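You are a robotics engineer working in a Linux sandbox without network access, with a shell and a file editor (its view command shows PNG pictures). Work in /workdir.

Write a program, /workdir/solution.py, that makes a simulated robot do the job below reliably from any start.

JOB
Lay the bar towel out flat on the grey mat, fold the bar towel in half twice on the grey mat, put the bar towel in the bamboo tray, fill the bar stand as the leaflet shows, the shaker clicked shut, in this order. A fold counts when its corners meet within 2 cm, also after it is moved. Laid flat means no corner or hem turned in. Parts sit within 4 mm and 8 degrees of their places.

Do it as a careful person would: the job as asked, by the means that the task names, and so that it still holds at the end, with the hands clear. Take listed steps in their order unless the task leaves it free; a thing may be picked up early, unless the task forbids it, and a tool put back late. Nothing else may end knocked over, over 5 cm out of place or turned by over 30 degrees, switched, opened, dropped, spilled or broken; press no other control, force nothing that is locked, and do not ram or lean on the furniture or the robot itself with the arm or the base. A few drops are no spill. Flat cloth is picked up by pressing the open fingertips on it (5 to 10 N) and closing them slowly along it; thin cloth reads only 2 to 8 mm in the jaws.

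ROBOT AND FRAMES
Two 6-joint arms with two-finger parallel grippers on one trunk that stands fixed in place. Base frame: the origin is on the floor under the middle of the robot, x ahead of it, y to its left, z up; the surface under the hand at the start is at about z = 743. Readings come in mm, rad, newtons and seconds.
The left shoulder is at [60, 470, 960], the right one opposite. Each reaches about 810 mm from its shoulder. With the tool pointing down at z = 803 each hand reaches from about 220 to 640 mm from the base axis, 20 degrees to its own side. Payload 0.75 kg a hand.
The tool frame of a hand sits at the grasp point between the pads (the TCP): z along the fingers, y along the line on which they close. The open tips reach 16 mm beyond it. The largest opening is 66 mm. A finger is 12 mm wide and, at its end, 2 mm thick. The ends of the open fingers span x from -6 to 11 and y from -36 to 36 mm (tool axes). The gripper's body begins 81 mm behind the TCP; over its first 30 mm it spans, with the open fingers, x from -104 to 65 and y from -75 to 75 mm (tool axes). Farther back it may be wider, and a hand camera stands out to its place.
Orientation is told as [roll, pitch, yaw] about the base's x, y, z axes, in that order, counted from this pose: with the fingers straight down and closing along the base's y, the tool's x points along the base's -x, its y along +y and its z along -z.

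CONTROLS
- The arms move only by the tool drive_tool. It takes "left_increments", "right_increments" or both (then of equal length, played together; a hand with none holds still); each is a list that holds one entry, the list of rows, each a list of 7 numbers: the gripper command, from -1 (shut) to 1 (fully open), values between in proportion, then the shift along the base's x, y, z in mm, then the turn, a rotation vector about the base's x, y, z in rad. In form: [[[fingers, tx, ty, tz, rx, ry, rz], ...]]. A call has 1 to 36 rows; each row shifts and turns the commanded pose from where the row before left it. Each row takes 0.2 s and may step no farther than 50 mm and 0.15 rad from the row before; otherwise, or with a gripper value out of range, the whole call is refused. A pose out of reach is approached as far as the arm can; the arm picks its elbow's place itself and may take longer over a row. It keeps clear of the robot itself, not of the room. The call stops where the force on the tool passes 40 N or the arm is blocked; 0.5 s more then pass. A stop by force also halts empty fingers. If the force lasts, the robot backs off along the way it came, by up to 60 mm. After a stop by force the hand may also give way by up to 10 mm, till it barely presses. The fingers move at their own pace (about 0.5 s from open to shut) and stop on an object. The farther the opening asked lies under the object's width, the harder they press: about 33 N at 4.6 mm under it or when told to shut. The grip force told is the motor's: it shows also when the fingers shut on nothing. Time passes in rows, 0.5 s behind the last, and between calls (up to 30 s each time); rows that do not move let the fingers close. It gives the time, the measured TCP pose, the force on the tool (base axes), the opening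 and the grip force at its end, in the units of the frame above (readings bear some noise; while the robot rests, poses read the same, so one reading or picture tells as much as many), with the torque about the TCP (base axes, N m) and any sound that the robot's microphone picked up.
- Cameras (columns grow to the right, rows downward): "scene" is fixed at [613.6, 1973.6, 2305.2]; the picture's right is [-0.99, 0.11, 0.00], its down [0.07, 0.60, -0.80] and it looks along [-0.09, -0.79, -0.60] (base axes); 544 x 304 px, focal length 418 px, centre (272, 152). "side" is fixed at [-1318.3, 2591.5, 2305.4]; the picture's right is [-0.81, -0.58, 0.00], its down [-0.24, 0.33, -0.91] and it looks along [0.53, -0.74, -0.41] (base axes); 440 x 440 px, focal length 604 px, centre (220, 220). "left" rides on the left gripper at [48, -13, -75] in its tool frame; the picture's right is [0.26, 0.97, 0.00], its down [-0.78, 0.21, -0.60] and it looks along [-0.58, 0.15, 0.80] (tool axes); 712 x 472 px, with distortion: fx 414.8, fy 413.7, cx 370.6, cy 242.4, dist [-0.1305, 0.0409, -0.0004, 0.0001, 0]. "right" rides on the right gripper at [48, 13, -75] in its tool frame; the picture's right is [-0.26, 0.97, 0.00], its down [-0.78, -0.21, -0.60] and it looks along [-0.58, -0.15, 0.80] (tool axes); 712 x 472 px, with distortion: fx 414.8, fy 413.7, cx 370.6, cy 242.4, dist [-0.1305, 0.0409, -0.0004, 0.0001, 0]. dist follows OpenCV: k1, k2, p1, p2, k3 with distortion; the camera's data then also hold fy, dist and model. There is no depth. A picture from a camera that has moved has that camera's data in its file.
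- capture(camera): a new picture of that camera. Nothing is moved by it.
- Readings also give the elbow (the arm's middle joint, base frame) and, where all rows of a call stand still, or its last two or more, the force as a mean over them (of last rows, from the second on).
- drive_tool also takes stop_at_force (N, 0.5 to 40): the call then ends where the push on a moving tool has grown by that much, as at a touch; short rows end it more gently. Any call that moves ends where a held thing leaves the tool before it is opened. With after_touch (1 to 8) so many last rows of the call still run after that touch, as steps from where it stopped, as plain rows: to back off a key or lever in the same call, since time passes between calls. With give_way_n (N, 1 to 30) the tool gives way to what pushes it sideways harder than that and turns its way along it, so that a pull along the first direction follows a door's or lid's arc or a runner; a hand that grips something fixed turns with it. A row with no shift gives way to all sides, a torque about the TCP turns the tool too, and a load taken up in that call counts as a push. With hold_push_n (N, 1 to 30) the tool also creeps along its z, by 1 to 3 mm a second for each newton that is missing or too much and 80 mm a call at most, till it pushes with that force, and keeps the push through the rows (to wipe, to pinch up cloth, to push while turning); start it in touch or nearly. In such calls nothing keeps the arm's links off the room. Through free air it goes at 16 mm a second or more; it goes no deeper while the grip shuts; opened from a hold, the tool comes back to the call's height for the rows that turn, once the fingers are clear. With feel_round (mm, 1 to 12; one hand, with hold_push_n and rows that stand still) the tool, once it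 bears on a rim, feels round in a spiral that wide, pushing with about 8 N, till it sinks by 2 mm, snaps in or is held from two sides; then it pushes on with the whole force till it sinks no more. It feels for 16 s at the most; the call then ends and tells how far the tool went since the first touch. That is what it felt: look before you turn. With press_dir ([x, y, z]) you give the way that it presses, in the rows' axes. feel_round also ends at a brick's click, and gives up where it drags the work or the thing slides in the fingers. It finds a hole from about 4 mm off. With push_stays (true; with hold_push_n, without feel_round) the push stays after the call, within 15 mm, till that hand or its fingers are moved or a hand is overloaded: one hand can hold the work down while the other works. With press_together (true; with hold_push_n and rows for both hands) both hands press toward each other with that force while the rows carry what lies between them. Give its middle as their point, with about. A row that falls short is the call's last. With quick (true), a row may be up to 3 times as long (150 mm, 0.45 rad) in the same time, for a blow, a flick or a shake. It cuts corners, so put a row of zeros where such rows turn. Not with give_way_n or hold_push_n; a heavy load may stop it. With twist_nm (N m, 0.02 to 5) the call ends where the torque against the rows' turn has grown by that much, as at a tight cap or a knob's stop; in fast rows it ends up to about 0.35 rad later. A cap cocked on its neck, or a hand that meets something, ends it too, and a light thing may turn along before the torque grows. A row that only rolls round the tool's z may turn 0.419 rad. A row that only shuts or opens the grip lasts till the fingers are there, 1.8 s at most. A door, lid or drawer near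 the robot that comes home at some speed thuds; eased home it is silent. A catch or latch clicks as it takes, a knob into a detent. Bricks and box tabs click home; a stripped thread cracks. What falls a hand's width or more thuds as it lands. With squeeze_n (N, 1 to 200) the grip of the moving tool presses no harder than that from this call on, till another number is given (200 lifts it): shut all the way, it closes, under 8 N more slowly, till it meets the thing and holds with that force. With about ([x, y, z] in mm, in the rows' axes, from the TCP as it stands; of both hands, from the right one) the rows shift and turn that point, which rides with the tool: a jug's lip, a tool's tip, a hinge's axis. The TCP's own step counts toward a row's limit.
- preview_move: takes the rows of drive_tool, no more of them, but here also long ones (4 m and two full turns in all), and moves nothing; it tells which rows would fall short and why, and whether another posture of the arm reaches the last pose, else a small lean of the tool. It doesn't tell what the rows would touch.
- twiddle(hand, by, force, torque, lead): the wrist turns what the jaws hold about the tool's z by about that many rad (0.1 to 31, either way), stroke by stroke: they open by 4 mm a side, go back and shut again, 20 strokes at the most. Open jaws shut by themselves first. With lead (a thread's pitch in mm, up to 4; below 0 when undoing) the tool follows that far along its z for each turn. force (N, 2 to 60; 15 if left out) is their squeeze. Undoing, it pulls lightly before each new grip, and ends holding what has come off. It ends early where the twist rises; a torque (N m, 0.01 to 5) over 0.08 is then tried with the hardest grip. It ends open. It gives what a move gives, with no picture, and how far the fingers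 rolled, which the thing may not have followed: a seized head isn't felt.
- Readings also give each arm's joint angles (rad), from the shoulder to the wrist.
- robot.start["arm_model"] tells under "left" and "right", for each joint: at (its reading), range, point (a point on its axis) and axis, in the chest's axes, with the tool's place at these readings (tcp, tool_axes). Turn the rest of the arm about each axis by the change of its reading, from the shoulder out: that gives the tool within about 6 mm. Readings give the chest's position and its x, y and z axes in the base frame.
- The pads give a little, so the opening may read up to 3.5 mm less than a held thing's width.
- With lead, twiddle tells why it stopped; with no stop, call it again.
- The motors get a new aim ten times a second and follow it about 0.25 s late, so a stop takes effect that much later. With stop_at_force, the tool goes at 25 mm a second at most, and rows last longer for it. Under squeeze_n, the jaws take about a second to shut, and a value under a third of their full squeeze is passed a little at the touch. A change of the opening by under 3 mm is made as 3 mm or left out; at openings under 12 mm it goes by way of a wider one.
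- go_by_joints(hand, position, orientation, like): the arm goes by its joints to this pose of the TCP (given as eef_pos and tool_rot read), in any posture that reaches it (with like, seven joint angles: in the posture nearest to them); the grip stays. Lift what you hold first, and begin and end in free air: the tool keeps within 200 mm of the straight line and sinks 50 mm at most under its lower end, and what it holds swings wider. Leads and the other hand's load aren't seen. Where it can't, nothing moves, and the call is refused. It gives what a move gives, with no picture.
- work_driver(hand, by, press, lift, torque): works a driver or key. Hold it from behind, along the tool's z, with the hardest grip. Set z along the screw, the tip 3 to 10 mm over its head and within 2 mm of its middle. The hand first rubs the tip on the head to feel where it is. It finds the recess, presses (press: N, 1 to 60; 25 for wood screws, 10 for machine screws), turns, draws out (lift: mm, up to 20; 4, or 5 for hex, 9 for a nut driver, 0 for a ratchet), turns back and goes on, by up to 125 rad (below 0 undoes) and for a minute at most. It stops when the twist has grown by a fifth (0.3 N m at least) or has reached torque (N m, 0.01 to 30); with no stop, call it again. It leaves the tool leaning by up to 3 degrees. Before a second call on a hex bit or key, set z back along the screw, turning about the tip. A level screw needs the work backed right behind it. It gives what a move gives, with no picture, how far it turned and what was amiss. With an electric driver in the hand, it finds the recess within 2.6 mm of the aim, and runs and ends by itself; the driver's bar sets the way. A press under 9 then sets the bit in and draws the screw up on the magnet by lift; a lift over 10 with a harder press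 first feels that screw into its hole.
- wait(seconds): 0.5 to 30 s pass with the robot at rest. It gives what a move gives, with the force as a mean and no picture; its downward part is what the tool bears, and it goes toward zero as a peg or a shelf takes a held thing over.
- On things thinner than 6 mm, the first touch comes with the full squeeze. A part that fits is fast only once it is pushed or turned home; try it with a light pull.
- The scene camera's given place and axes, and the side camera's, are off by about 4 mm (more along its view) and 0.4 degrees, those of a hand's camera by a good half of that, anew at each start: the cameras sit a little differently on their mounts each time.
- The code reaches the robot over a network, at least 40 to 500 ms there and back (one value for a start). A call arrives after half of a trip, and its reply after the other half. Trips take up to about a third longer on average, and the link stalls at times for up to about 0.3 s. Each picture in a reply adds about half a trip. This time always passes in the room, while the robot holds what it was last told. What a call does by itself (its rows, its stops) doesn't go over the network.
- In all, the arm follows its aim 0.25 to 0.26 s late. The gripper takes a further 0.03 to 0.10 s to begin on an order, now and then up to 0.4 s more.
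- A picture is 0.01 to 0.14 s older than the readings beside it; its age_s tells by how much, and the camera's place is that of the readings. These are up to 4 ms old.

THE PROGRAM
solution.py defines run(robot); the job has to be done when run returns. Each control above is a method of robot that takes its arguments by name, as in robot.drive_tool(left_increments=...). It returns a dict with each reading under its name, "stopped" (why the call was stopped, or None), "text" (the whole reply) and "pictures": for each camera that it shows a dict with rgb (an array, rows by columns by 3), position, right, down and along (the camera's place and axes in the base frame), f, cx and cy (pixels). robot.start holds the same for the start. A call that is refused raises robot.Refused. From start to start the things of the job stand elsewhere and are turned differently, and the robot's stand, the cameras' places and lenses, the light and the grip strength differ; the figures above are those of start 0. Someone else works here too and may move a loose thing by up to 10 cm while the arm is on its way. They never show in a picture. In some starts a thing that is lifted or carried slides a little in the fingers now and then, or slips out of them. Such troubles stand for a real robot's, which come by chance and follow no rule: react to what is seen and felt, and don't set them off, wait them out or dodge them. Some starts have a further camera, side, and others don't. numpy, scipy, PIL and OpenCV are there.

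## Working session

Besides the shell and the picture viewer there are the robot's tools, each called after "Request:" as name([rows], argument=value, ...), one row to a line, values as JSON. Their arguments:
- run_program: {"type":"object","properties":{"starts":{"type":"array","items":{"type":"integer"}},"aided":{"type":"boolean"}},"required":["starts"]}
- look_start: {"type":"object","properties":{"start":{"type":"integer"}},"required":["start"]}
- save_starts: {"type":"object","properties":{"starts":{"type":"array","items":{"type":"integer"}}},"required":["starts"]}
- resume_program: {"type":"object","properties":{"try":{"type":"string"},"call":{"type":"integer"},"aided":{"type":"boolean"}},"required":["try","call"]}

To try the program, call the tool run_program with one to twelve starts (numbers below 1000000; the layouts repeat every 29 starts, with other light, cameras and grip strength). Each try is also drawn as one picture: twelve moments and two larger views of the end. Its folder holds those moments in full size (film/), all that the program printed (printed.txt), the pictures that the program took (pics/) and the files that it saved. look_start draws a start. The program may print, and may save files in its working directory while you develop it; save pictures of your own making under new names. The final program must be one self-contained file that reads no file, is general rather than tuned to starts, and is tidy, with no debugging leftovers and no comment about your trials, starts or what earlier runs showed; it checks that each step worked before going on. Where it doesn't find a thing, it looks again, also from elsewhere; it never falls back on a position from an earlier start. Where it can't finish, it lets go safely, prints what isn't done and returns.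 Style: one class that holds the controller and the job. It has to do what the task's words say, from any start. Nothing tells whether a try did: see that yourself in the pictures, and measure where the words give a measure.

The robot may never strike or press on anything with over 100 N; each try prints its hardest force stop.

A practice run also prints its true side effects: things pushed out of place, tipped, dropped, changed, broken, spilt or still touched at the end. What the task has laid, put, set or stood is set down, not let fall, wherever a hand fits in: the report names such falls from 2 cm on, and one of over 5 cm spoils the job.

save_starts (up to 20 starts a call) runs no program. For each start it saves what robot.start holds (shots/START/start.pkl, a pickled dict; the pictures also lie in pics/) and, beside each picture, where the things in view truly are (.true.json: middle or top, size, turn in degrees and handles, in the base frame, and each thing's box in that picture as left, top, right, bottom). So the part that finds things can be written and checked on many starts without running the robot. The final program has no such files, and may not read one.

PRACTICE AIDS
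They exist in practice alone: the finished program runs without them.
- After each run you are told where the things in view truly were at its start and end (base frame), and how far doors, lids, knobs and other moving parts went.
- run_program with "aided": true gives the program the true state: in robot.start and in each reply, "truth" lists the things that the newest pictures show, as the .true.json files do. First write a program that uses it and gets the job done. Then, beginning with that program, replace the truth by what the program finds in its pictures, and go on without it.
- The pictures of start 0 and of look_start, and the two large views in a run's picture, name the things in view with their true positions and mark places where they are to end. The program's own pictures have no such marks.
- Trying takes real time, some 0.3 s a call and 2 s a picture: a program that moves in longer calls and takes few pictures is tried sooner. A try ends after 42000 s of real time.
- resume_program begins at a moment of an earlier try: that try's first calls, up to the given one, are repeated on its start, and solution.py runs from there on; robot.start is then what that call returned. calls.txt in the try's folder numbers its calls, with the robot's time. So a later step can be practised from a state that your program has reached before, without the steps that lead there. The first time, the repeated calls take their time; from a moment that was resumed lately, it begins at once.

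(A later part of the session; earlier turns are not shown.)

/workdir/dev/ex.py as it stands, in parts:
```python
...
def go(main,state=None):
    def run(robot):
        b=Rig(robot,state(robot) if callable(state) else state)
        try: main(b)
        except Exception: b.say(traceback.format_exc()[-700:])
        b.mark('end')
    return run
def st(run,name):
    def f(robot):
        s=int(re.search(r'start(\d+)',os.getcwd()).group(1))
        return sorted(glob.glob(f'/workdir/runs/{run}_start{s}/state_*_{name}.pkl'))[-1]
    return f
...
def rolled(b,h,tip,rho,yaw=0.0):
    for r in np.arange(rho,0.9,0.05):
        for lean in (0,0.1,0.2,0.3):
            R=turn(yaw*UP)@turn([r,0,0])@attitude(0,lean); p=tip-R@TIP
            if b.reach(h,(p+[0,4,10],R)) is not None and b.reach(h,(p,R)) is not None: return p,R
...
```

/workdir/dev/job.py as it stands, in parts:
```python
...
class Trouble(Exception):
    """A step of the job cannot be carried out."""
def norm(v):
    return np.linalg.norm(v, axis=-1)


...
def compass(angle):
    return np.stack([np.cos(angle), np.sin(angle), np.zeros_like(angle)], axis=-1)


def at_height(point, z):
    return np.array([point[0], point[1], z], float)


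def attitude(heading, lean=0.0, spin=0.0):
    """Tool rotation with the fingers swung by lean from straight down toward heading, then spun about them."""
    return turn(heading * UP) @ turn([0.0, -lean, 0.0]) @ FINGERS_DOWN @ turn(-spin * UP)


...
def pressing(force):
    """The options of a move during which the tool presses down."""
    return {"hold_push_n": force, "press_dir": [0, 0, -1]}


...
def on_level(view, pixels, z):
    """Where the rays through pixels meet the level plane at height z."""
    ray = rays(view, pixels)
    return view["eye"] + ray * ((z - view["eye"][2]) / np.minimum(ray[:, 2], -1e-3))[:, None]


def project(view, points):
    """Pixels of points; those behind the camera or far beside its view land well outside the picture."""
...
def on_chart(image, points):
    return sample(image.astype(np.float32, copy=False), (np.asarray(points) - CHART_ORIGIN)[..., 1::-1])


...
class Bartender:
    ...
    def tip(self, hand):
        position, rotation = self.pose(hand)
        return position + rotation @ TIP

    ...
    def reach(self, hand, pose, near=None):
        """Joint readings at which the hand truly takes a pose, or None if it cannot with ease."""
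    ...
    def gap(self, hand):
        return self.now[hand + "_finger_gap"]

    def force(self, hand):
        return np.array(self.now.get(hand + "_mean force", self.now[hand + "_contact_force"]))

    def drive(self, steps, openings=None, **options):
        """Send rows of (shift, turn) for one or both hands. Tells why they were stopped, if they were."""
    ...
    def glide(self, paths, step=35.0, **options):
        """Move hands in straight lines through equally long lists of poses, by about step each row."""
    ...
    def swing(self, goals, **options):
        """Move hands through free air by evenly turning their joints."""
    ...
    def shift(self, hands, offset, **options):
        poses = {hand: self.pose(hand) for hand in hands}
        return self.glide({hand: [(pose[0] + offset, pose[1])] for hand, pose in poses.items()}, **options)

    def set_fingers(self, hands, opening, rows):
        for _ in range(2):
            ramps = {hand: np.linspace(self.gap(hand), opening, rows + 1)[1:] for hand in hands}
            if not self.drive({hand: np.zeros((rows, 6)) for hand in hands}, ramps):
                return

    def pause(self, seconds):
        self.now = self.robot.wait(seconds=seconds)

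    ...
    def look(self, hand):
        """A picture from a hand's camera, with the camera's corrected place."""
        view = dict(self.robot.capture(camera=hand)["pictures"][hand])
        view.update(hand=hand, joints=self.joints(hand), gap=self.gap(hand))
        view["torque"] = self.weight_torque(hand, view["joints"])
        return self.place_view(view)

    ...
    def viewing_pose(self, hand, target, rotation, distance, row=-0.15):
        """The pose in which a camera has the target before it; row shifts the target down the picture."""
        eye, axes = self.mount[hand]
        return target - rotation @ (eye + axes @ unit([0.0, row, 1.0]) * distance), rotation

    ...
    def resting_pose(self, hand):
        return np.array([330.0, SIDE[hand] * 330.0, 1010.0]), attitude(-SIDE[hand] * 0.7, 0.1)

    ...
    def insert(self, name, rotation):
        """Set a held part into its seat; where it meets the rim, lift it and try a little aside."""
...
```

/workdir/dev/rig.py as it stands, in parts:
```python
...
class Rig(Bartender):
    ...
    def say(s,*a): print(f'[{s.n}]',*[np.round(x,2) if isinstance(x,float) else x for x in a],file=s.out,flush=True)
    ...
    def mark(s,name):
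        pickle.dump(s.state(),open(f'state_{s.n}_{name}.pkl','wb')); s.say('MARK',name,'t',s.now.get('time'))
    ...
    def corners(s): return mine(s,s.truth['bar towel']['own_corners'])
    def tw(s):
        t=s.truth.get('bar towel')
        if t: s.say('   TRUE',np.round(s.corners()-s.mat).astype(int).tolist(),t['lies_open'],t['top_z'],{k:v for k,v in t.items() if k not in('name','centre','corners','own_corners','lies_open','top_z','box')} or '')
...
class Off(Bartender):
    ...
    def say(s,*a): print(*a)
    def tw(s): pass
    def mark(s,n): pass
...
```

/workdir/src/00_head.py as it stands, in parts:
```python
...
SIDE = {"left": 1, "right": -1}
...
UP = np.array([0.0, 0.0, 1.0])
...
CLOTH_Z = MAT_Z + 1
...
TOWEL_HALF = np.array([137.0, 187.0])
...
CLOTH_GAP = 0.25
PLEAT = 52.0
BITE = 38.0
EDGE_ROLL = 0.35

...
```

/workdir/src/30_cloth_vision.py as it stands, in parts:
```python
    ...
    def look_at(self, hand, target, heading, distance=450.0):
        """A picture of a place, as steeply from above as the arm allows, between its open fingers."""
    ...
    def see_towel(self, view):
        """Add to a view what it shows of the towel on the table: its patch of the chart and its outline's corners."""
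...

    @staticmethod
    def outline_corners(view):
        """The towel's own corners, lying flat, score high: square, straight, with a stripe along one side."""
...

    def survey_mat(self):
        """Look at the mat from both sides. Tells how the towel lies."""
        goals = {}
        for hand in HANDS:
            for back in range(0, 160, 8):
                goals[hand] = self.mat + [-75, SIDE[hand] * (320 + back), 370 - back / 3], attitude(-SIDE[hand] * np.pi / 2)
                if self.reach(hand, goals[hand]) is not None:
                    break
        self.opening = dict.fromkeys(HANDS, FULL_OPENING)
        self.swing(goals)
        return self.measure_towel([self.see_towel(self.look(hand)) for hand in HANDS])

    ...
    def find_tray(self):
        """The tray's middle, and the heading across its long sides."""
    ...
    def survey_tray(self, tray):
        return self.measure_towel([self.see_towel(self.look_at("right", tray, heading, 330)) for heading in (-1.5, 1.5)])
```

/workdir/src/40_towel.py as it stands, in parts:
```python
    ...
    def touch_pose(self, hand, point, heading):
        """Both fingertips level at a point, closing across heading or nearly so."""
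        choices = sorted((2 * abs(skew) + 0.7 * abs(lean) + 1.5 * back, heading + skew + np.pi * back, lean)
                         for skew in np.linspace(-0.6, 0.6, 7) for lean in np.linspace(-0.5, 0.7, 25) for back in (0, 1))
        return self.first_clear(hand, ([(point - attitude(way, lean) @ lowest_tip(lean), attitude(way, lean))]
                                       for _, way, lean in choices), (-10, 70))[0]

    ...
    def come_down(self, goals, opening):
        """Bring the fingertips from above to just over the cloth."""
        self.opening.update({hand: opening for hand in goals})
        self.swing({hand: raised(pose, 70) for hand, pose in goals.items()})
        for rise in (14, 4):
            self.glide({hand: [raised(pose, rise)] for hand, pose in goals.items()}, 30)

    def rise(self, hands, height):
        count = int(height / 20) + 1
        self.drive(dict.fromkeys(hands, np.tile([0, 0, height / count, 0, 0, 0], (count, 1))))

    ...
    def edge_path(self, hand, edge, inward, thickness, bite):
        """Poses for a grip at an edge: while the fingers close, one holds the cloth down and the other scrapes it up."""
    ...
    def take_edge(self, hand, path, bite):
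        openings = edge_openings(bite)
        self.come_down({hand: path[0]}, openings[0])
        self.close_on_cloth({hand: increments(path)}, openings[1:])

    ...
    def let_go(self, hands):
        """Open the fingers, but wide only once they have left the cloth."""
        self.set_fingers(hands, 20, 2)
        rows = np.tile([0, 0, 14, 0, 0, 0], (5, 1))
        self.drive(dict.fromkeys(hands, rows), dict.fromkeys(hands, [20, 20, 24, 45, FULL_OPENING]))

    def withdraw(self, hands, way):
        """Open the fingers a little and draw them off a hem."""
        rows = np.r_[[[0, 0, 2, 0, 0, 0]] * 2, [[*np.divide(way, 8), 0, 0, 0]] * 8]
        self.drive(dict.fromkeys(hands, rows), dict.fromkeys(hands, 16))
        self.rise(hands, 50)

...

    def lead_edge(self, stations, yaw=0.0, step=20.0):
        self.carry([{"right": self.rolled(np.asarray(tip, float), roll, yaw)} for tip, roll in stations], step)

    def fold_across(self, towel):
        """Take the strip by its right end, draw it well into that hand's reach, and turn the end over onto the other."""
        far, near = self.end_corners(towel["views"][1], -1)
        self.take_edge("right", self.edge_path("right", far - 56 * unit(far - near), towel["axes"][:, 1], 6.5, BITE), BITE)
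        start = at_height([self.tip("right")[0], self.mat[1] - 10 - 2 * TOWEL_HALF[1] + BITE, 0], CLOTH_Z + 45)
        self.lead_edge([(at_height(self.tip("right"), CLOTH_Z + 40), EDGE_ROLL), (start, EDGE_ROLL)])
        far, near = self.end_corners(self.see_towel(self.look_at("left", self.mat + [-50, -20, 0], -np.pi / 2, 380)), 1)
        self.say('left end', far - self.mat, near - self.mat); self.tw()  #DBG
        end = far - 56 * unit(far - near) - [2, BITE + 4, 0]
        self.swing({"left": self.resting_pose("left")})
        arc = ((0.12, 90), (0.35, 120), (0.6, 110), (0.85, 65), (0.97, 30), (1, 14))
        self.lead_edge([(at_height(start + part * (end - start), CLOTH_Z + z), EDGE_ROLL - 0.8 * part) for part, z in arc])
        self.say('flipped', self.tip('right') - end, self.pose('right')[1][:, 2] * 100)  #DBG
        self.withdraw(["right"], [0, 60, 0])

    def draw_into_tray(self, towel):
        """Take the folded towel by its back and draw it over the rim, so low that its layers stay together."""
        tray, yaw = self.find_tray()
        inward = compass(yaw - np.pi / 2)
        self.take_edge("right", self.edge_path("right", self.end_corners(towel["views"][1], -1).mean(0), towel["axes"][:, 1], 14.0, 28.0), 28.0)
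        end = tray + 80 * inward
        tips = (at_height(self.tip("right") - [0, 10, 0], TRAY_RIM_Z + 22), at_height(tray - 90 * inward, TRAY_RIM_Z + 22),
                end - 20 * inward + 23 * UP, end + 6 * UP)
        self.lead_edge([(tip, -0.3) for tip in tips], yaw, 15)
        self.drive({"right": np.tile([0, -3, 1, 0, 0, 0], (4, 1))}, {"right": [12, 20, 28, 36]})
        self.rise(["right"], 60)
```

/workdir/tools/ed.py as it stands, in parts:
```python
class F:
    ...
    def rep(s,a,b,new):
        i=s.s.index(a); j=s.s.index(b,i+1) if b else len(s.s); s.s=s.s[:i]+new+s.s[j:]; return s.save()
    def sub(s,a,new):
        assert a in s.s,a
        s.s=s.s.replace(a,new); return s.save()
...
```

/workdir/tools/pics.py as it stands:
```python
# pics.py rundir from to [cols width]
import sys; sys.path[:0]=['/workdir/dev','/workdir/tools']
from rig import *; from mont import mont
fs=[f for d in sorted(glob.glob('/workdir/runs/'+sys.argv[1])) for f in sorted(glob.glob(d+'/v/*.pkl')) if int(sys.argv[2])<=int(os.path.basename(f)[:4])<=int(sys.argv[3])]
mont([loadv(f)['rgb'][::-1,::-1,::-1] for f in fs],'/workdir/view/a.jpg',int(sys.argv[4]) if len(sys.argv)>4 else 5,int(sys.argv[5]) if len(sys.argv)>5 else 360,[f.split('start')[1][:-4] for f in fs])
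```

```bash
cd /workdir && cat solution.py && grep -n "^def \|^class " dev/ex.py && sed -n '/^def go/,/^def [a-fh-z]/p' dev/ex.py && sed -n '/^def two_layer/,$p' dev/ex.py && cat tools/sl.sh tools/ed.py
```

```text
import sys; sys.path.insert(0,'/workdir/dev')
from ex import *
def main(b):
    for a in ((68,26,6.5,4.5),(68,26,9,6.5),(68,38,9,6.5),(51,26,6.5,4.5),(68,54,8,6.5)):
        for h in HANDS: two_layer(b,h,*a)
run=go(main,st('049','f1'))
2:def go(main,state=None):
9:def st(run,name):
14:def overview(b,hands=HANDS):
24:def tc(b): return b.corners()
25:def down(b,h,p,heading=None):
29:def hold(b,h,p,n=14):
31:def wipe(b,h,p,q,n=2,w=0):
35:def spread(b,hands,w,n=4):
38:def closeups(b,idx):
41:def runno(): return int(re.search(r'runs/(\d+)',os.getcwd()).group(1))
42:def sv(b,n):
44:def peek(b,h,target,heading,d=300):
46:def edge_pinch(b,h,edge,inward,bite=36,w=50,roll=0.05,push=8,layers=2):
55:def tipped(b,h,tip,rot):
60:def flip(b,m,a,end=148):
64:def both_pinch(b,h,edge,inward,ell=22,w=50,stub=8,roll=0.025,push=7,follow=0.0):
77:def ep2(b,h,edge,inward,bite=56,w=66,dh=6.5,push=7,most=0.35,zb=743):
98:def rolled(b,h,tip,rho,yaw=0.0):
103:def flip2(b,m,a,bite,off,rho=-0.6):
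113:def unroll(b,pts,w0=16,push=4,dh=2.5):
122:def edge2(b,pts,bites,way=1,push=7,dh=2.0,out=8):
133:def two_layer(b,h,along,bite,thick,force,pics=False):
def go(main,state=None):
    def run(robot):
        b=Rig(robot,state(robot) if callable(state) else state)
        try: main(b)
        except Exception: b.say(traceback.format_exc()[-700:])
        b.mark('end')
    return run
def st(run,name):
def two_layer(b,h,along,bite,thick,force,pics=False):
    import job
    s=SIDE[h]; job.PINCH_FORCE=force
    b.look_at(h,b.towel_place()+[-30,s*170,0],-s*1.3,280)
    C=b.corners(); I=np.argsort(-s*C[:,1])[:2]; far=at_height([C[I,0].mean(),s*(s*C[I,1]).max()],744)
    b.take_edge(h,b.edge_path(h,far-[along,0,0],np.array([0.,-s,0]),thick,bite),bite)
    g=b.gap(h); p=b.pose(h); b.glide({h:[raised(p,35)]},20); b.look(h); D=b.corners()
    b.say('TEST',h[0],along,bite,thick,force,'pre',(C[I[0]]-C[I[1]]).round(),'gap',g,b.gap(h),(D[I]-b.tip(h)).round().tolist())
    b.glide({h:[(p[0]+[0,s*(bite-8),CLOTH_Z+10-(p[0]+p[1]@TIP)[2]],p[1])]},20); b.let_go([h])
# short log: sl.sh RUN [starts]
r=$1; shift
for d in $( [ $# -gt 0 ] && for s in "$@"; do echo runs/${r}_start$s; done || ls -d runs/${r}_start* ); do echo "== ${d#runs/}"
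grep -v "TRUE\|MARK\|bar \|^\[[0-9]*\] \[\]\|taut.*False\|\] down\|^ \|^$\|Traceback\| corners " $d/out.txt | sed -E "s/np.float(64|32)//g; s/array//g; s/'left'/L/g; s/'right'/R/g; s/\(\[[^]]*\]\), //g; s/([0-9]{2})\.[0-9]*/\1/g; s/(\.[0-9]{2})[0-9]+/\1/g; s/[(){}:,]//g; s/ +/ /g; s/ 1\. ?\]/]/g; s/Trouble the towel/!/" | tr '\n' ' ' ; echo; done
class F:
    def __init__(s,p): s.p='/workdir/src/'+p; s.s=open(s.p).read()
    def rep(s,a,b,new):
        i=s.s.index(a); j=s.s.index(b,i+1) if b else len(s.s); s.s=s.s[:i]+new+s.s[j:]; return s.save()
    def sub(s,a,new):
        assert a in s.s,a
        s.s=s.s.replace(a,new); return s.save()
    def save(s): open(s.p,'w').write(s.s); return s
```

```bash
cd /workdir; grep TEST runs/050*/out.txt | cut -c1-170; for s in 13 15; do grep -A1 "TRUE" runs/046_start$s/out.txt | grep TRUE | tail -3 | cut -c1-150; done; cat tools/pp.py; ls runs/046_start13/v | tail -5
```

```text
[139] TEST l 68 26 6.5 4.5 pre [-9.  3. -2.] gap 1.7 1.7 [[67.0, 19.0, -50.0], [63.0, 14.0, -9.0]]
[151] TEST r 68 26 6.5 4.5 pre [ -6. -10.   1.] gap 2.0 2.0 [[63.0, -20.0, -48.0], [61.0, -15.0, -15.0]]
[163] TEST l 68 26 9 6.5 pre [-12.  10.   0.] gap 1.7 1.7 [[64.0, 20.0, -45.0], [64.0, 12.0, -13.0]]
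[175] TEST r 68 26 9 6.5 pre [-4. -9.  1.] gap 2.0 2.0 [[71.0, -17.0, -50.0], [62.0, -18.0, -16.0]]
[187] TEST l 68 38 9 6.5 pre [-14.  19.  -2.] gap 1.7 1.7 [[61.0, 23.0, -45.0], [71.0, 16.0, -28.0]]
[199] TEST r 68 38 9 6.5 pre [ 5. -9. -1.] gap 2.6 2.6 [[66.0, -7.0, 15.0], [66.0, -4.0, 14.0]]
[211] TEST l 51 26 6.5 4.5 pre [-8.  2. -2.] gap 2.0 2.0 [[48.0, 16.0, -44.0], [52.0, 8.0, -4.0]]
[223] TEST r 51 26 6.5 4.5 pre [ 1. -5. -1.] gap 2.6 2.6 [[50.0, -6.0, -4.0], [50.0, -7.0, 7.0]]
[235] TEST l 68 54 8 6.5 pre [-0.  1. -2.] gap 3.0 3.0 [[56.0, 26.0, -10.0], [62.0, 23.0, 0.0]]
[247] TEST r 68 54 8 6.5 pre [ -8. -17.   5.] gap 2.6 2.6 [[62.0, -15.0, 17.0], [71.0, -15.0, 15.0]]
[149]    TRUE [[11, -4, 1], [13, -8, 2], [-1, -371, 50], [-8, -370, 49]] 0.48 804.0 
[156]    TRUE [[11, -4, 1], [13, -7, 2], [8, -2, 10], [4, -8, 10]] 0.25 763.0 
[172]    TRUE [[-17, -296, 4], [-16, -298, 6], [-28, -296, 14], [-16, -328, 10]] 0.26 770.0 
[140]    TRUE [[33, -3, 1], [39, -9, 4], [21, -375, 50], [12, -372, 34]] 0.49 804.0 
[147]    TRUE [[33, -3, 1], [39, -9, 5], [37, -3, 10], [30, -12, 14]] 0.26 772.0 
[163]    TRUE [[24, -305, 4], [28, -308, 7], [26, -304, 8], [26, -321, 16]] 0.25 766.0 
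# pp.py cols width run_startS:n[,n..] ...
import sys; sys.path[:0]=['/workdir/dev','/workdir/tools']
from rig import *; from mont import mont
ims=[];L=[]
for a in sys.argv[3:]:
    r,ns=a.split(':'); r=r.replace('_','_start')
    for n in ns.split(','):
        for f in glob.glob(f'/workdir/runs/{r}/v/{int(n):04d}*'):
            ims.append(loadv(f)['rgb'][::-1,::-1,::-1].copy()); L.append(f.split('start')[1][:-4])
mont(ims,'/workdir/view/a.jpg',int(sys.argv[1]),int(sys.argv[2]),L)
0156_right.pkl
0158_right.pkl
0168_right.pkl
0170_right.pkl
0172_right.pkl
```

```bash
cd /workdir && cat > /tmp/e.py <<'EOF'
import sys; sys.path.insert(0,'/workdir/tools')
from ed import F
f=F('40_towel.py')
f.rep('    @staticmethod\n    def end_corners','    def lead_edge','')
f.rep('    def fold_across','    def draw_into_tray','''    def take_both_layers(self, towel):
        """Lift the right end of the strip, and try again as long as its lower layer stays behind on the mat."""
        inward = towel["axes"][:, 1]
        edge = towel["middle"] - TOWEL_HALF[1] * inward
        for attempt in range(5):
            edge = self.find_end("right", edge, inward)
            self.take_edge("right", self.edge_path("right", edge, inward, 8.0 + attempt % 2, BITE), BITE)
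            self.shift(["right"], 20 * inward + 55 * UP, step=15)
            behind = edge + np.mgrid[-40:41:5, 8:22:2, :1].reshape(3, -1).T @ towel["axes"].T
            left = on_chart(self.see_towel(self.look("right"))["towel"], behind).mean()
            self.say('layers', self.gap('right'), left); self.tw()  #DBG
            if left < 0.5 and self.gap("right") > CLOTH_GAP:
                return
            self.shift(["right"], at_height(edge + 12 * inward, CLOTH_Z + 10) - self.tip("right"), step=15)
            self.let_go(["right"])
        raise Trouble("the right hand does not get both layers of the towel")

    def fold_across(self, towel):
        """Take the strip by its right end, draw it well into that hand's reach, and turn the end over onto the other."""
        self.take_both_layers(towel)
        start = at_height([self.tip("right")[0], self.mat[1] + 25 - 2 * TOWEL_HALF[1], 0], CLOTH_Z + 45)
        self.lead_edge([(at_height(self.tip("right") - [0, 40, 0], CLOTH_Z + 45), EDGE_ROLL), (start, EDGE_ROLL)])
        end = self.find_end("left", at_height(start + [0, 2 * TOWEL_HALF[1] - 35, 0], CLOTH_Z), compass(-np.pi / 2))
        self.say('left end', end - self.mat); self.tw()  #DBG
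        end -= [2, 40, 0]
        self.swing({"left": self.resting_pose("left")})
        arc = ((0.12, 90), (0.35, 120), (0.6, 110), (0.85, 65), (0.97, 30), (1, 14))
        self.lead_edge([(at_height(start + part * (end - start), CLOTH_Z + z), EDGE_ROLL - 0.8 * part) for part, z in arc])
        self.say('flipped', self.tip('right') - end, self.gap('right')); self.tw()  #DBG
        self.withdraw(["right"], [0, 60, 0])

''')
f.rep('        self.take_edge("right", self.edge_path("right", self.end_corners','        end = tray + 80','''        across = towel["axes"][:, 1]
        back = self.find_end("right", towel["middle"] - towel["size"][1] / 2 * across, across)
        self.take_edge("right", self.edge_path("right", back, across, BACK_THICK, BACK_BITE), BACK_BITE)
        self.tw()  #DBG
''')
f.sub('''        self.lead_edge([(tip, -0.3) for tip in tips], yaw, 15)
''','''        self.lead_edge([(tip, BACK_ROLL) for tip in tips], yaw, 15)
        self.tw()  #DBG
''')
F('00_head.py').sub('BITE = 38.0\n','BITE = 54.0\nBACK_BITE = 22.0\nBACK_THICK = 14.0\nBACK_ROLL = -0.3\n')
F('30_cloth_vision.py').sub('    def survey_mat','''    def find_end(self, hand, place, inward):
        """The middle of the folded towel's side that lies near a place, from a close look."""
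        view = self.see_towel(self.look_at(hand, place + 15 * inward, -SIDE[hand] * 1.3, 290))
        if view["middle"] is None:
            raise Trouble("the folded towel is not where it was")
        axes = np.c_[np.cross(inward, UP), inward, UP]
        across, depth, _ = (on_level(view, project(view, view["outline"][view["free"]]), CLOTH_Z + 3) @ axes).T
        sides = across[depth < depth.min() + 50]
        middle = (sides.min() + sides.max()) / 2
        if abs(np.ptp(sides) - TOWEL_HALF[0]) > 30:
            raise Trouble("the folded towel has lost its shape")
        return axes @ [middle, np.median(depth[(depth < depth.min() + 50) & (np.abs(across - middle) < 50)]), CLOTH_Z]

    def survey_mat''')
EOF
python3 /tmp/e.py && python3 tools/build.py && cat > solution.py <<'EOF'
import sys; sys.path.insert(0,'/workdir/dev')
from ex import *
def main(b):
    t=b.survey_mat(); b.fold_across(t); t=b.survey_mat(); b.mark('f2'); b.draw_into_tray(t); b.survey_tray(b.find_tray()[0])
run=go(main,st('049','f1'))
EOF
sed -n '/^def st/,/^def overview/p' dev/ex.py
```

```text
def st(run,name):
    def f(robot):
        s=int(re.search(r'start(\d+)',os.getcwd()).group(1))
        return sorted(glob.glob(f'/workdir/runs/{run}_start{s}/state_*_{name}.pkl'))[-1]
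    return f
def overview(b,hands=HANDS):
```

Request:
resume_program(try="049_start1", call=130, aided=true)

```text
start 1: the program ran to its end; ended at 317 s after 40 calls; force stops 0; side effects: none; picture: runs/051_start1/film.png
truly, at the start (base frame, mm): bar towel middle [650.0, -393.0, 761.0], its own corners [[687.0, -448.0, 741.0], [747.0, -376.0, 745.0], [728.0, -349.0, 749.0], [567.0, -476.0, 741.0]], 19% lying open; grey mat top [456.0, -30.0, 743.0], turned -90.0 degrees; towel tray top [389.0, -443.0, 746.0], turned -94.0 degrees; bamboo bar stand middle [540.0, 317.0, 755.0], turned -4.0 degrees; gold shaker tin middle [551.0, 453.0, 790.0], turned -63.0 degrees; gold jigger middle [271.0, 284.0, 777.0], turned -27.0 degrees; small bitters bottle middle [371.0, 284.0, 785.0], turned 106.0 degrees; wooden muddler middle [351.0, 413.0, 802.0], turned -104.0 degrees; gold strainer dome middle [380.0, 490.0, 764.0], turned -163.0 degrees; gold shaker cap middle [298.0, 353.0, 751.0], turned 153.0 degrees; bamboo tray middle [389.0, -443.0, 751.0], turned -94.0 degrees
truly, at the end (base frame, mm): bar towel middle [386.0, -444.0, 750.0], its own corners [[458.0, -385.0, 750.0], [454.0, -383.0, 747.0], [451.0, -339.0, 749.0], [454.0, -336.0, 747.0]], 28% lying open; grey mat top [456.0, -30.0, 743.0], turned -90.0 degrees; towel tray top [389.0, -443.0, 746.0], turned -94.0 degrees; bamboo bar stand middle [540.0, 317.0, 755.0], turned -4.0 degrees; gold shaker tin middle [551.0, 453.0, 790.0], turned -63.0 degrees; gold jigger middle [271.0, 284.0, 777.0], turned -27.0 degrees; small bitters bottle middle [371.0, 284.0, 785.0], turned 106.0 degrees; wooden muddler middle [351.0, 413.0, 802.0], turned -104.0 degrees; gold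 strainer dome middle [380.0, 490.0, 764.0], turned -163.0 degrees; gold shaker cap middle [298.0, 353.0, 751.0], turned 153.0 degrees; bamboo tray middle [389.0, -443.0, 751.0], turned -94.0 degrees
```

```bash
cd /workdir && cut -c1-170 runs/051*/out.txt
```

```text
[133] RECT [140. 369.] 7.0
[133]    TRUE [[7, 189, 3], [-2, 192, 1], [2, -185, 2], [3, -187, 4]] 0.51 764.0 
[140] pinch {'right': 4.3}
[142] layers 4.3 0.0
[142]    TRUE [[7, 188, 3], [-2, 192, 1], [-35, -161, 61], [-24, -153, 76]] 0.44 835.0 
[145] left end [-70.2 -21.6   1. ]
[145]    TRUE [[-2, -26, 3], [-9, -21, 2], [-21, -390, 34], [-21, -387, 47]] 0.47 809.0 
[147] flipped [ 0.2  3.2 18.4] 4.0
[147]    TRUE [[-2, -26, 3], [-9, -21, 2], [-23, -90, 34], [-23, -80, 40]] 0.25 792.0 
[152] RECT [133. 206.] 7.0
[152]    TRUE [[-4, -25, 4], [-9, -21, 1], [-20, 31, 3], [-19, 37, 1]] 0.29 759.0 
[152] MARK f2 t 271.9
[154] tray 0.613327 [ 390.3 -441.1  746. ] -0.05
[161] pinch {'right': 4.3}
[161]    TRUE [[-4, -25, 5], [-9, -21, 1], [-17, 22, 3], [-16, 29, 1]] 0.28 771.0 
[162]    TRUE [[3, -354, 7], [-1, -352, 4], [-6, -309, 6], [-2, -305, 4]] 0.27 784.0 
[166] tray 0.72747046 [ 390.1 -443.1  746. ] -0.05
[170] RECT [136. 200.] 4.0
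[170]    TRUE [[3, -355, 7], [-1, -353, 4], [-4, -309, 6], [-1, -306, 4]] 0.28 765.0 
[170] MARK end t 316.3
```

```bash
cd /workdir && cat >> dev/ex.py <<'EOF'
def slide(b,h,point,way,z=None,force=2,w=50):
    pose=b.touch_pose(h,at_height(point,MAT_Z+(z or 12)),-SIDE[h]*np.pi/2)
    b.come_down({h:pose},w); t0=b.tip(h); n=int(norm(way)/5)+1
    if z: b.glide({h:[pose]},5); t0=b.tip(h); b.glide({h:[(pose[0]+way,pose[1])]},5)
    else: b.drive({h:np.r_[np.zeros((4,6)),np.tile(np.r_[way/n,0,0,0],(n,1))]},**pressing(force))
    t1=b.tip(h); f=b.force(h); b.shift([h],50*UP,step=15); b.look_at(h,point,-SIDE[h]*1.3,290)
    b.say('SLIDE',h,z,force,way,'moved',t1-t0,'z',t1[2]-MAT_Z,f); b.tw()
def topend(b):
    C=b.corners(); return at_height(C[2:].mean(0)-[68,0,0],CLOTH_Z)
EOF
cat > solution.py <<'EOF'
import sys; sys.path.insert(0,'/workdir/dev')
from ex import *
def main(b):
    b.swing({'left':b.resting_pose('left')})
    A=lambda *a: np.array([*a,0.])
    slide(b,'right',topend(b)-[0,85,0],A(0,-20),z=8)
    slide(b,'right',topend(b)-[0,70,0],A(0,-20),z=5)
    slide(b,'right',topend(b)-[0,50,0],A(0,-20),force=2)
    slide(b,'right',topend(b)-[0,40,0],A(15,0),force=2)
    slide(b,'right',topend(b)-[0,60,0],A(0,20),force=1)
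    slide(b,'right',topend(b)-[0,60,0],A(0,-20),force=4)
run=go(main,st('051','f2'))
EOF
tail -n +150 runs/051_start1/calls.txt | head -4 | cut -c1-100
```

```text
150 271.9 s drive_tool
151 272.0 s capture
152 272.4 s capture
153 276.5 s drive_tool
```

Request:
resume_program(try="051_start1", call=152, aided=true)

```text
start 1: the program ran to its end; ended at 328 s after 45 calls; force stops 0; side effects: none; picture: runs/052_start1/film.png
truly, at the start (base frame, mm): bar towel middle [650.0, -393.0, 761.0], its own corners [[687.0, -448.0, 741.0], [747.0, -376.0, 745.0], [728.0, -349.0, 749.0], [567.0, -476.0, 741.0]], 19% lying open; grey mat top [456.0, -30.0, 743.0], turned -90.0 degrees; towel tray top [389.0, -443.0, 746.0], turned -94.0 degrees; bamboo bar stand middle [540.0, 317.0, 755.0], turned -4.0 degrees; gold shaker tin middle [551.0, 453.0, 790.0], turned -63.0 degrees; gold jigger middle [271.0, 284.0, 777.0], turned -27.0 degrees; small bitters bottle middle [371.0, 284.0, 785.0], turned 106.0 degrees; wooden muddler middle [351.0, 413.0, 802.0], turned -104.0 degrees; gold strainer dome middle [380.0, 490.0, 764.0], turned -163.0 degrees; gold shaker cap middle [298.0, 353.0, 751.0], turned 153.0 degrees; bamboo tray middle [389.0, -443.0, 751.0], turned -94.0 degrees
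truly, at the end (base frame, mm): bar towel middle [386.0, -125.0, 749.0], its own corners [[447.0, -67.0, 746.0], [447.0, -51.0, 745.0], [445.0, -38.0, 746.0], [436.0, -15.0, 744.0]], 26% lying open; grey mat top [456.0, -30.0, 743.0], turned -90.0 degrees; towel tray top [389.0, -443.0, 746.0], turned -94.0 degrees; bamboo bar stand middle [540.0, 317.0, 755.0], turned -4.0 degrees; gold shaker tin middle [551.0, 453.0, 790.0], turned -63.0 degrees; gold jigger middle [271.0, 284.0, 777.0], turned -27.0 degrees; small bitters bottle middle [371.0, 284.0, 785.0], turned 106.0 degrees; wooden muddler middle [351.0, 413.0, 802.0], turned -104.0 degrees; gold strainer dome middle [380.0, 490.0, 764.0], turned -163.0 degrees; gold shaker cap middle [298.0, 353.0, 751.0], turned 153.0 degrees; bamboo tray middle [389.0, -443.0, 751.0], turned -94.0 degrees
```

```bash
cd /workdir && cut -c1-170 runs/052*/out.txt
```

```text
[161] SLIDE right 8 2 [  0. -20.   0.] moved [ -0.1 -20.   -0.2] z 7.7 [ 3.4  5.6 -2.4]
[161]    TRUE [[-4, -25, 4], [-9, -21, 1], [-20, 30, 3], [-19, 37, 1]] 0.29 759.0 
[169] SLIDE right 5 2 [  0. -20.   0.] moved [ -1.5 -18.9  -0. ] z 5.06 [ 3.6  6.1 -0.8]
[169]    TRUE [[-4, -25, 5], [-9, -21, 1], [-21, 23, 3], [-20, 37, 1]] 0.29 762.0 
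[176] SLIDE right None 2 [  0. -20.   0.] moved [ -2.3 -14.7 -10.1] z 4.13 [3.2 9.9 5.5]
[176]    TRUE [[-7, -28, 3], [-9, -21, 2], [-29, 7, 3], [-26, 28, 1]] 0.27 767.0 
[183] SLIDE right None 2 [15.  0.  0.] moved [ 10.2   1.  -11.4] z 3.92 [-6.  -5.4  4.9]
[183]    TRUE [[-7, -28, 3], [-9, -21, 2], [-10, 2, 2], [-21, 29, 1]] 0.27 767.0 
[190] SLIDE right None 1 [ 0. 20.  0.] moved [ -0.5  15.1 -10.8] z 5.2 [-3.3 -5.7  2.1]
[190]    TRUE [[-7, -27, 3], [-9, -21, 2], [-10, 10, 1], [-21, 30, 1]] 0.28 763.0 
[197] SLIDE right None 4 [  0. -20.   0.] moved [ -1.2 -14.4 -10.6] z 3.94 [4.  9.2 7.7]
[197]    TRUE [[-9, -37, 3], [-9, -21, 2], [-11, -8, 3], [-20, 15, 1]] 0.26 774.0 
[197] MARK end t 328.0
```

```bash
cd /workdir; cat >> dev/ex.py <<'EOF'
def watch(b,h,target,heading,lean,d):
    for l in np.arange(lean,-0.5,-0.1):
        p=b.viewing_pose(h,target,attitude(heading,l),d)
        if b.reach(h,p) is not None: break
    b.swing({h:p}); b.look(h)
def step(b,h,shift,opening,n=2,spin=(0,0,0)):
    b.drive({h:np.tile(np.r_[shift,spin]/n,(n,1))},{h:opening}); b.look(OTHER[h]); b.say('step',shift,opening,b.tip(h)-b.mat,np.round(b.corners()-b.mat).astype(int).tolist())
EOF
cat > solution.py <<'EOF'
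import sys; sys.path.insert(0,'/workdir/dev')
from ex import *
def main(b):
    b.opening['right']=0
    watch(b,'left',b.tip('right')+[20,0,0],-2.7,1.5,280)
    step(b,'right',[0,0,-20],0)
    step(b,'right',[0,0,0],16)
    step(b,'right',[0,0,0],36)
    step(b,'right',[0,0,20],36)
    step(b,'right',[0,0,40],36)
run=go(main,st('049','f1'))
EOF
```

```text
(no output)
```

Request:
resume_program(try="051_start1", call=147, aided=true)

```text
start 1: the program ran to its end; ended at 265 s after 0 calls; force stops 0; side effects: bar towel is still touched; picture: runs/053_start1/film.png
truly, at the start (base frame, mm): bar towel middle [650.0, -393.0, 761.0], its own corners [[687.0, -448.0, 741.0], [747.0, -376.0, 745.0], [728.0, -349.0, 749.0], [567.0, -476.0, 741.0]], 19% lying open; grey mat top [456.0, -30.0, 743.0], turned -90.0 degrees; towel tray top [389.0, -443.0, 746.0], turned -94.0 degrees; bamboo bar stand middle [540.0, 317.0, 755.0], turned -4.0 degrees; gold shaker tin middle [551.0, 453.0, 790.0], turned -63.0 degrees; gold jigger middle [271.0, 284.0, 777.0], turned -27.0 degrees; small bitters bottle middle [371.0, 284.0, 785.0], turned 106.0 degrees; wooden muddler middle [351.0, 413.0, 802.0], turned -104.0 degrees; gold strainer dome middle [380.0, 490.0, 764.0], turned -163.0 degrees; gold shaker cap middle [298.0, 353.0, 751.0], turned 153.0 degrees; bamboo tray middle [389.0, -443.0, 751.0], turned -94.0 degrees
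truly, at the end (base frame, mm): bar towel middle [388.0, -138.0, 750.0], its own corners [[454.0, -56.0, 746.0], [447.0, -51.0, 745.0], [432.0, -120.0, 777.0], [433.0, -110.0, 783.0]], 25% lying open; grey mat top [456.0, -30.0, 743.0], turned -90.0 degrees; towel tray top [389.0, -443.0, 746.0], turned -94.0 degrees; bamboo bar stand middle [540.0, 317.0, 755.0], turned -4.0 degrees; gold shaker tin middle [551.0, 453.0, 790.0], turned -63.0 degrees; gold jigger middle [271.0, 284.0, 777.0], turned -27.0 degrees; small bitters bottle middle [371.0, 284.0, 785.0], turned 106.0 degrees; wooden muddler middle [351.0, 413.0, 802.0], turned -104.0 degrees; gold strainer dome middle [380.0, 490.0, 764.0], turned -163.0 degrees; gold shaker cap middle [298.0, 353.0, 751.0], turned 153.0 degrees; bamboo tray middle [389.0, -443.0, 751.0], turned -94.0 degrees
```

```bash
cd /workdir && cut -c1-170 runs/053*/out.txt; python3 tools/pics.py '053*' 0 999 3 480
```

```text
[130] Traceback (most recent call last):
  File "/workdir/dev/ex.py", line 5, in run
    try: main(b)
         ~~~~^^^
  File "solution.py", line 5, in main
    watch(b,'left',b.tip('right')+[20,0,0],-2.7,1.5,280)
    ~~~~~^^^^^^^^^^^^^^^^^^^^^^^^^^^^^^^^^^^^^^^^^^^^^^^
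  File "/workdir/dev/ex.py", line 155, in watch
    b.swing({h:p}); b.look(h)
    ~~~~~~~^^^^^^^
  File "/workdir/dev/job.py", line 555, in swing
    raise Trouble(f"the {hand} hand cannot reach {np.round(pose[0])}")
job.Trouble: the left hand cannot reach [400. -62. 960.]

[130] MARK end t 264.9Traceback (most recent call last):
  File "/workdir/tools/pics.py", line 5, in <module>
    mont([loadv(f)['rgb'][::-1,::-1,::-1] for f in fs],'/workdir/view/a.jpg',int(sys.argv[4]) if len(sys.argv)>4 else 5,int(sys.argv[5]) if len(sys.argv)>5 else 360,[f.split('start')[1][:-4] for f in fs])
    ~~~~^^^^^^^^^^^^^^^^^^^^^^^^^^^^^^^^^^^^^^^^^^^^^^^^^^^^^^^^^^^^^^^^^^^^^^^^^^^^^^^^^^^^^^^^^^^^^^^^^^^^^^^^^^^^^^^^^^^^^^^^^^^^^^^^^^^^^^^^^^^^^^^^^^^^^^^^^^^^^^^^^^^^^^^^^^^^^^^^^^^^^^^^^^^^^^^^^^^^
  File "/workdir/tools/mont.py", line 8, in mont
    H=max(i.shape[0] for i in ims)
ValueError: max() iterable argument is empty
```

View /workdir/view/a.jpg

```text
The path /workdir/view/a.jpg does not exist. Please provide a valid path.
```

```bash
cd /workdir && sed -i "s/b.look(OTHER\[h\]); b.say('step'/b.look(h); b.look(OTHER[h]); b.say('step'/" dev/ex.py && sed -i "s/\[20,0,0\],-2.7,1.5,280/[40,0,0],-2.1,1.0,260/" solution.py && python3 - <<'EOF'
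import sys; sys.path.insert(0,'/workdir/dev')
from rig import *
b=Off('/workdir/runs/053_start1')
for hd in (-1.0,-0.7,-2.1,-1.9):
  for l in (1.0,0.8,0.6,0.4,0.2):
    p=b.viewing_pose('left',b.tip('right')+[40,0,0],attitude(hd,l),260)
    if b.reach('left',p) is not None: print(hd,l,p[0]); break
EOF
```

```text
-1.0 1.0 [309.7  50.3 785.5]
-0.7 1.0 [274.2  11.  785.5]
-2.1 0.8 [489.1  68.5 820. ]
-1.9 1.0 [459.6  86.4 785.5]
```

```bash
cd /workdir && sed -i "s/-2.1,1.0,260/-2.1,0.8,260/" solution.py
```

```text
(no output)
```

Request:
resume_program(try="051_start1", call=147, aided=true)

```text
start 1: the program ran to its end; ended at 275 s after 17 calls; force stops 0; side effects: none; picture: runs/054_start1/film.png
truly, at the start (base frame, mm): bar towel middle [650.0, -393.0, 761.0], its own corners [[687.0, -448.0, 741.0], [747.0, -376.0, 745.0], [728.0, -349.0, 749.0], [567.0, -476.0, 741.0]], 19% lying open; grey mat top [456.0, -30.0, 743.0], turned -90.0 degrees; towel tray top [389.0, -443.0, 746.0], turned -94.0 degrees; bamboo bar stand middle [540.0, 317.0, 755.0], turned -4.0 degrees; gold shaker tin middle [551.0, 453.0, 790.0], turned -63.0 degrees; gold jigger middle [271.0, 284.0, 777.0], turned -27.0 degrees; small bitters bottle middle [371.0, 284.0, 785.0], turned 106.0 degrees; wooden muddler middle [351.0, 413.0, 802.0], turned -104.0 degrees; gold strainer dome middle [380.0, 490.0, 764.0], turned -163.0 degrees; gold shaker cap middle [298.0, 353.0, 751.0], turned 153.0 degrees; bamboo tray middle [389.0, -443.0, 751.0], turned -94.0 degrees
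truly, at the end (base frame, mm): bar towel middle [388.0, -135.0, 748.0], its own corners [[453.0, -52.0, 746.0], [447.0, -51.0, 744.0], [442.0, -100.0, 762.0], [446.0, -86.0, 768.0]], 25% lying open; grey mat top [456.0, -30.0, 743.0], turned -90.0 degrees; towel tray top [389.0, -443.0, 746.0], turned -94.0 degrees; bamboo bar stand middle [540.0, 317.0, 755.0], turned -4.0 degrees; gold shaker tin middle [551.0, 453.0, 790.0], turned -63.0 degrees; gold jigger middle [271.0, 284.0, 777.0], turned -27.0 degrees; small bitters bottle middle [371.0, 284.0, 785.0], turned 106.0 degrees; wooden muddler middle [351.0, 413.0, 802.0], turned -104.0 degrees; gold strainer dome middle [380.0, 490.0, 764.0], turned -163.0 degrees; gold shaker cap middle [298.0, 353.0, 751.0], turned 153.0 degrees; leaflet middle [771.0, 246.0, 873.0], turned -91.0 degrees; bamboo tray middle [389.0, -443.0, 751.0], turned -94.0 degrees
```

```bash
cd /workdir && cut -c1-170 runs/054*/out.txt; python3 tools/pics.py '054*' 0 999 4 420 2>&1 | tail -1
```

```text
[135] step [0, 0, -20] 0 [-70.9 -54.5   8.6] [[-3, -26, 3], [-9, -21, 2], [-25, -87, 29], [-22, -75, 31]]
[138] step [0, 0, 0] 16 [-70.9 -55.4   6.7] [[-3, -26, 3], [-9, -21, 2], [-26, -92, 17], [-17, -73, 18]]
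[141] step [0, 0, 0] 36 [-68.6 -58.6  10.5] [[-1, -23, 2], [-9, -21, 1], [-20, -88, 9], [-14, -74, 16]]
[144] step [0, 0, 20] 36 [-69.5 -59.8  11.6] [[-1, -23, 2], [-9, -21, 1], [-20, -88, 9], [-15, -74, 16]]
[147] step [0, 0, 40] 36 [-74.3 -63.4  37.6] [[-3, -22, 3], [-9, -21, 1], [-16, -68, 25], [-11, -54, 28]]
[147] MARK end t 275.0
```

View /workdir/view/a.jpg

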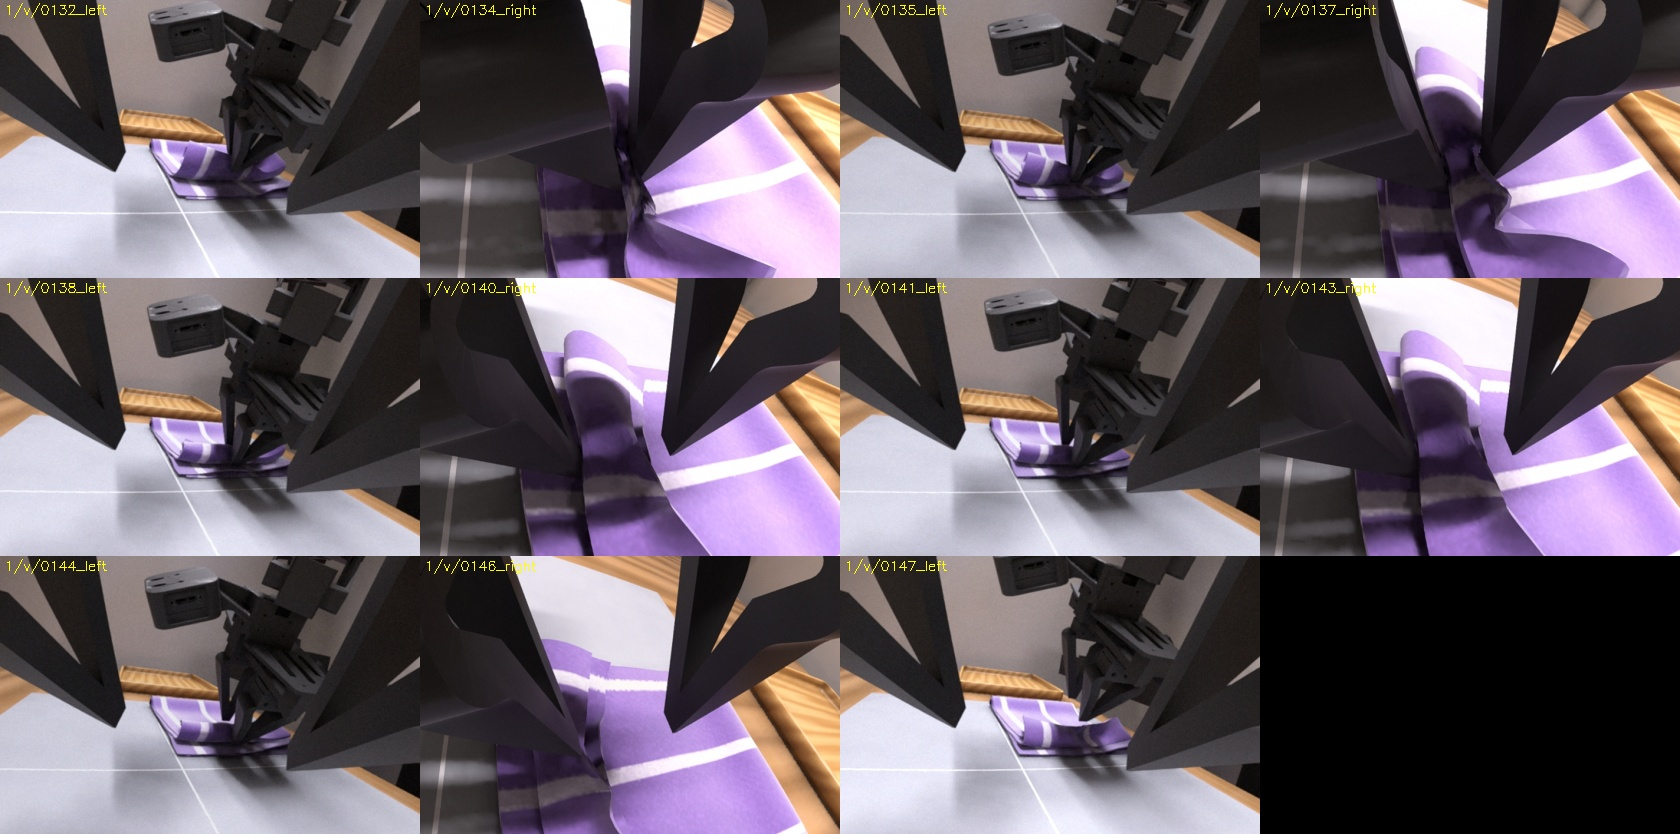

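```bash
cd /workdir && cat >> dev/ex.py <<'EOF'
def rep(b,*a):
    b.look('left'); b.say(*a,b.tip('right')-b.mat,np.round(b.corners()-b.mat).astype(int).tolist(),b.truth['bar towel']['top_z'])
EOF
cat > solution.py <<'EOF'
import sys; sys.path.insert(0,'/workdir/dev')
from ex import *
def main(b):
    b.opening['right']=0; R=['right']
    watch(b,'left',b.tip('right')+[40,0,0],-2.1,0.8,300)
    b.shift(R,[12,-20,-16],step=10); rep(b,'low')
    b.set_fingers(R,36,3); rep(b,'open')
    b.shift(R,[0,0,12],step=10); b.pause(3); rep(b,'up')
    b.shift(R,[0,35,2],step=10); rep(b,'s1')
    b.shift(R,[0,35,0],step=10); rep(b,'s2')
    b.shift(R,[0,10,50],step=10); b.pause(2); rep(b,'end')
run=go(main,st('049','f1'))
EOF
```

```text
(no output)
```

Request:
resume_program(try="051_start1", call=147, aided=true)

```text
start 1: the program ran to its end; ended at 276 s after 9 calls; force stops 0; side effects: bar towel is still touched; picture: runs/055_start1/film.png
truly, at the start (base frame, mm): bar towel middle [650.0, -393.0, 761.0], its own corners [[687.0, -448.0, 741.0], [747.0, -376.0, 745.0], [728.0, -349.0, 749.0], [567.0, -476.0, 741.0]], 19% lying open; grey mat top [456.0, -30.0, 743.0], turned -90.0 degrees; towel tray top [389.0, -443.0, 746.0], turned -94.0 degrees; bamboo bar stand middle [540.0, 317.0, 755.0], turned -4.0 degrees; gold shaker tin middle [551.0, 453.0, 790.0], turned -63.0 degrees; gold jigger middle [271.0, 284.0, 777.0], turned -27.0 degrees; small bitters bottle middle [371.0, 284.0, 785.0], turned 106.0 degrees; wooden muddler middle [351.0, 413.0, 802.0], turned -104.0 degrees; gold strainer dome middle [380.0, 490.0, 764.0], turned -163.0 degrees; gold shaker cap middle [298.0, 353.0, 751.0], turned 153.0 degrees; bamboo tray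 middle [389.0, -443.0, 751.0], turned -94.0 degrees
truly, at the end (base frame, mm): bar towel middle [390.0, -142.0, 749.0], its own corners [[456.0, -58.0, 745.0], [447.0, -51.0, 744.0], [438.0, -137.0, 757.0], [450.0, -107.0, 762.0]], 25% lying open; grey mat top [456.0, -30.0, 743.0], turned -90.0 degrees; towel tray top [389.0, -443.0, 746.0], turned -94.0 degrees; bamboo bar stand middle [540.0, 317.0, 755.0], turned -4.0 degrees; gold shaker tin middle [551.0, 453.0, 790.0], turned -63.0 degrees; gold jigger middle [271.0, 284.0, 777.0], turned -27.0 degrees; small bitters bottle middle [371.0, 284.0, 785.0], turned 106.0 degrees; wooden muddler middle [351.0, 413.0, 802.0], turned -104.0 degrees; gold strainer dome middle [380.0, 490.0, 764.0], turned -163.0 degrees; gold shaker cap middle [298.0, 353.0, 751.0], turned 153.0 degrees; leaflet middle [771.0, 246.0, 873.0], turned -91.0 degrees; bamboo tray middle [389.0, -443.0, 751.0], turned -94.0 degrees
```

```bash
cd /workdir && cut -c1-170 runs/055*/out.txt
```

```text
[134] low [-63.6 -68.3   5. ] [[-4, -29, 2], [-9, -22, 2], [-26, -107, 18], [-11, -84, 25]] 786.0
[136] open [-59.7 -74.2   9.8] [[0, -28, 2], [-9, -21, 1], [-18, -107, 14], [-6, -77, 19]] 774.0
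[139] up [-60.2 -75.8  10.7] [[0, -28, 2], [-9, -21, 1], [-18, -107, 14], [-6, -77, 19]] 774.0
[139] Traceback (most recent call last):
  File "/workdir/dev/ex.py", line 5, in run
    try: main(b)
         ~~~~^^^
  File "solution.py", line 9, in main
    b.shift(R,[0,35,2],step=10); rep(b,'s1')
    ~~~~~~~^^^^^^^^^^^^^^^^^^^^
  File "/workdir/dev/job.py", line 571, in shift
    return self.glide({hand: [(pose[0] + offset, pose[1])] for hand, pose in poses.items()}, **options)
           ~~~~~~~~~~^^^^^^^^^^^^^^^^^^^^^^^^^^^^^^^^^^^^^^^^^^^^^^^^^^^^^^^^^^^^^^^^^^^^^^^^^^^^^^^^^^
  File "/workdir/dev/job.py", line 544, in glide
    raise Trouble(f"the {hand} hand cannot reach {np.round(pose[0])}")
job.Trouble: the right hand cannot reach [397. -62. 770.]

[139] MARK end t 276.0
```

```bash
cd /workdir && cat > solution.py <<'EOF'
import sys; sys.path.insert(0,'/workdir/dev')
from ex import *
def main(b):
    b.opening['right']=0; R=['right']
    watch(b,'left',b.tip('right')+[40,0,0],-2.1,0.8,330); t=b.tip('right'); b.say(b.pose('right')[1][:,2])
    b.glide({'right':[b.rolled(t+[12,-20,-8],-0.45)]},10); rep(b,'low'); t=b.tip('right')
    b.set_fingers(R,30,3); rep(b,'open')
    for d in (20,40,60):
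        b.glide({'right':[b.rolled(t+[0,d,d/6],-0.45)]},10); rep(b,d)
    b.rise(R,60); b.pause(2); rep(b,'end')
run=go(main,st('049','f1'))
EOF
```

```text
(no output)
```

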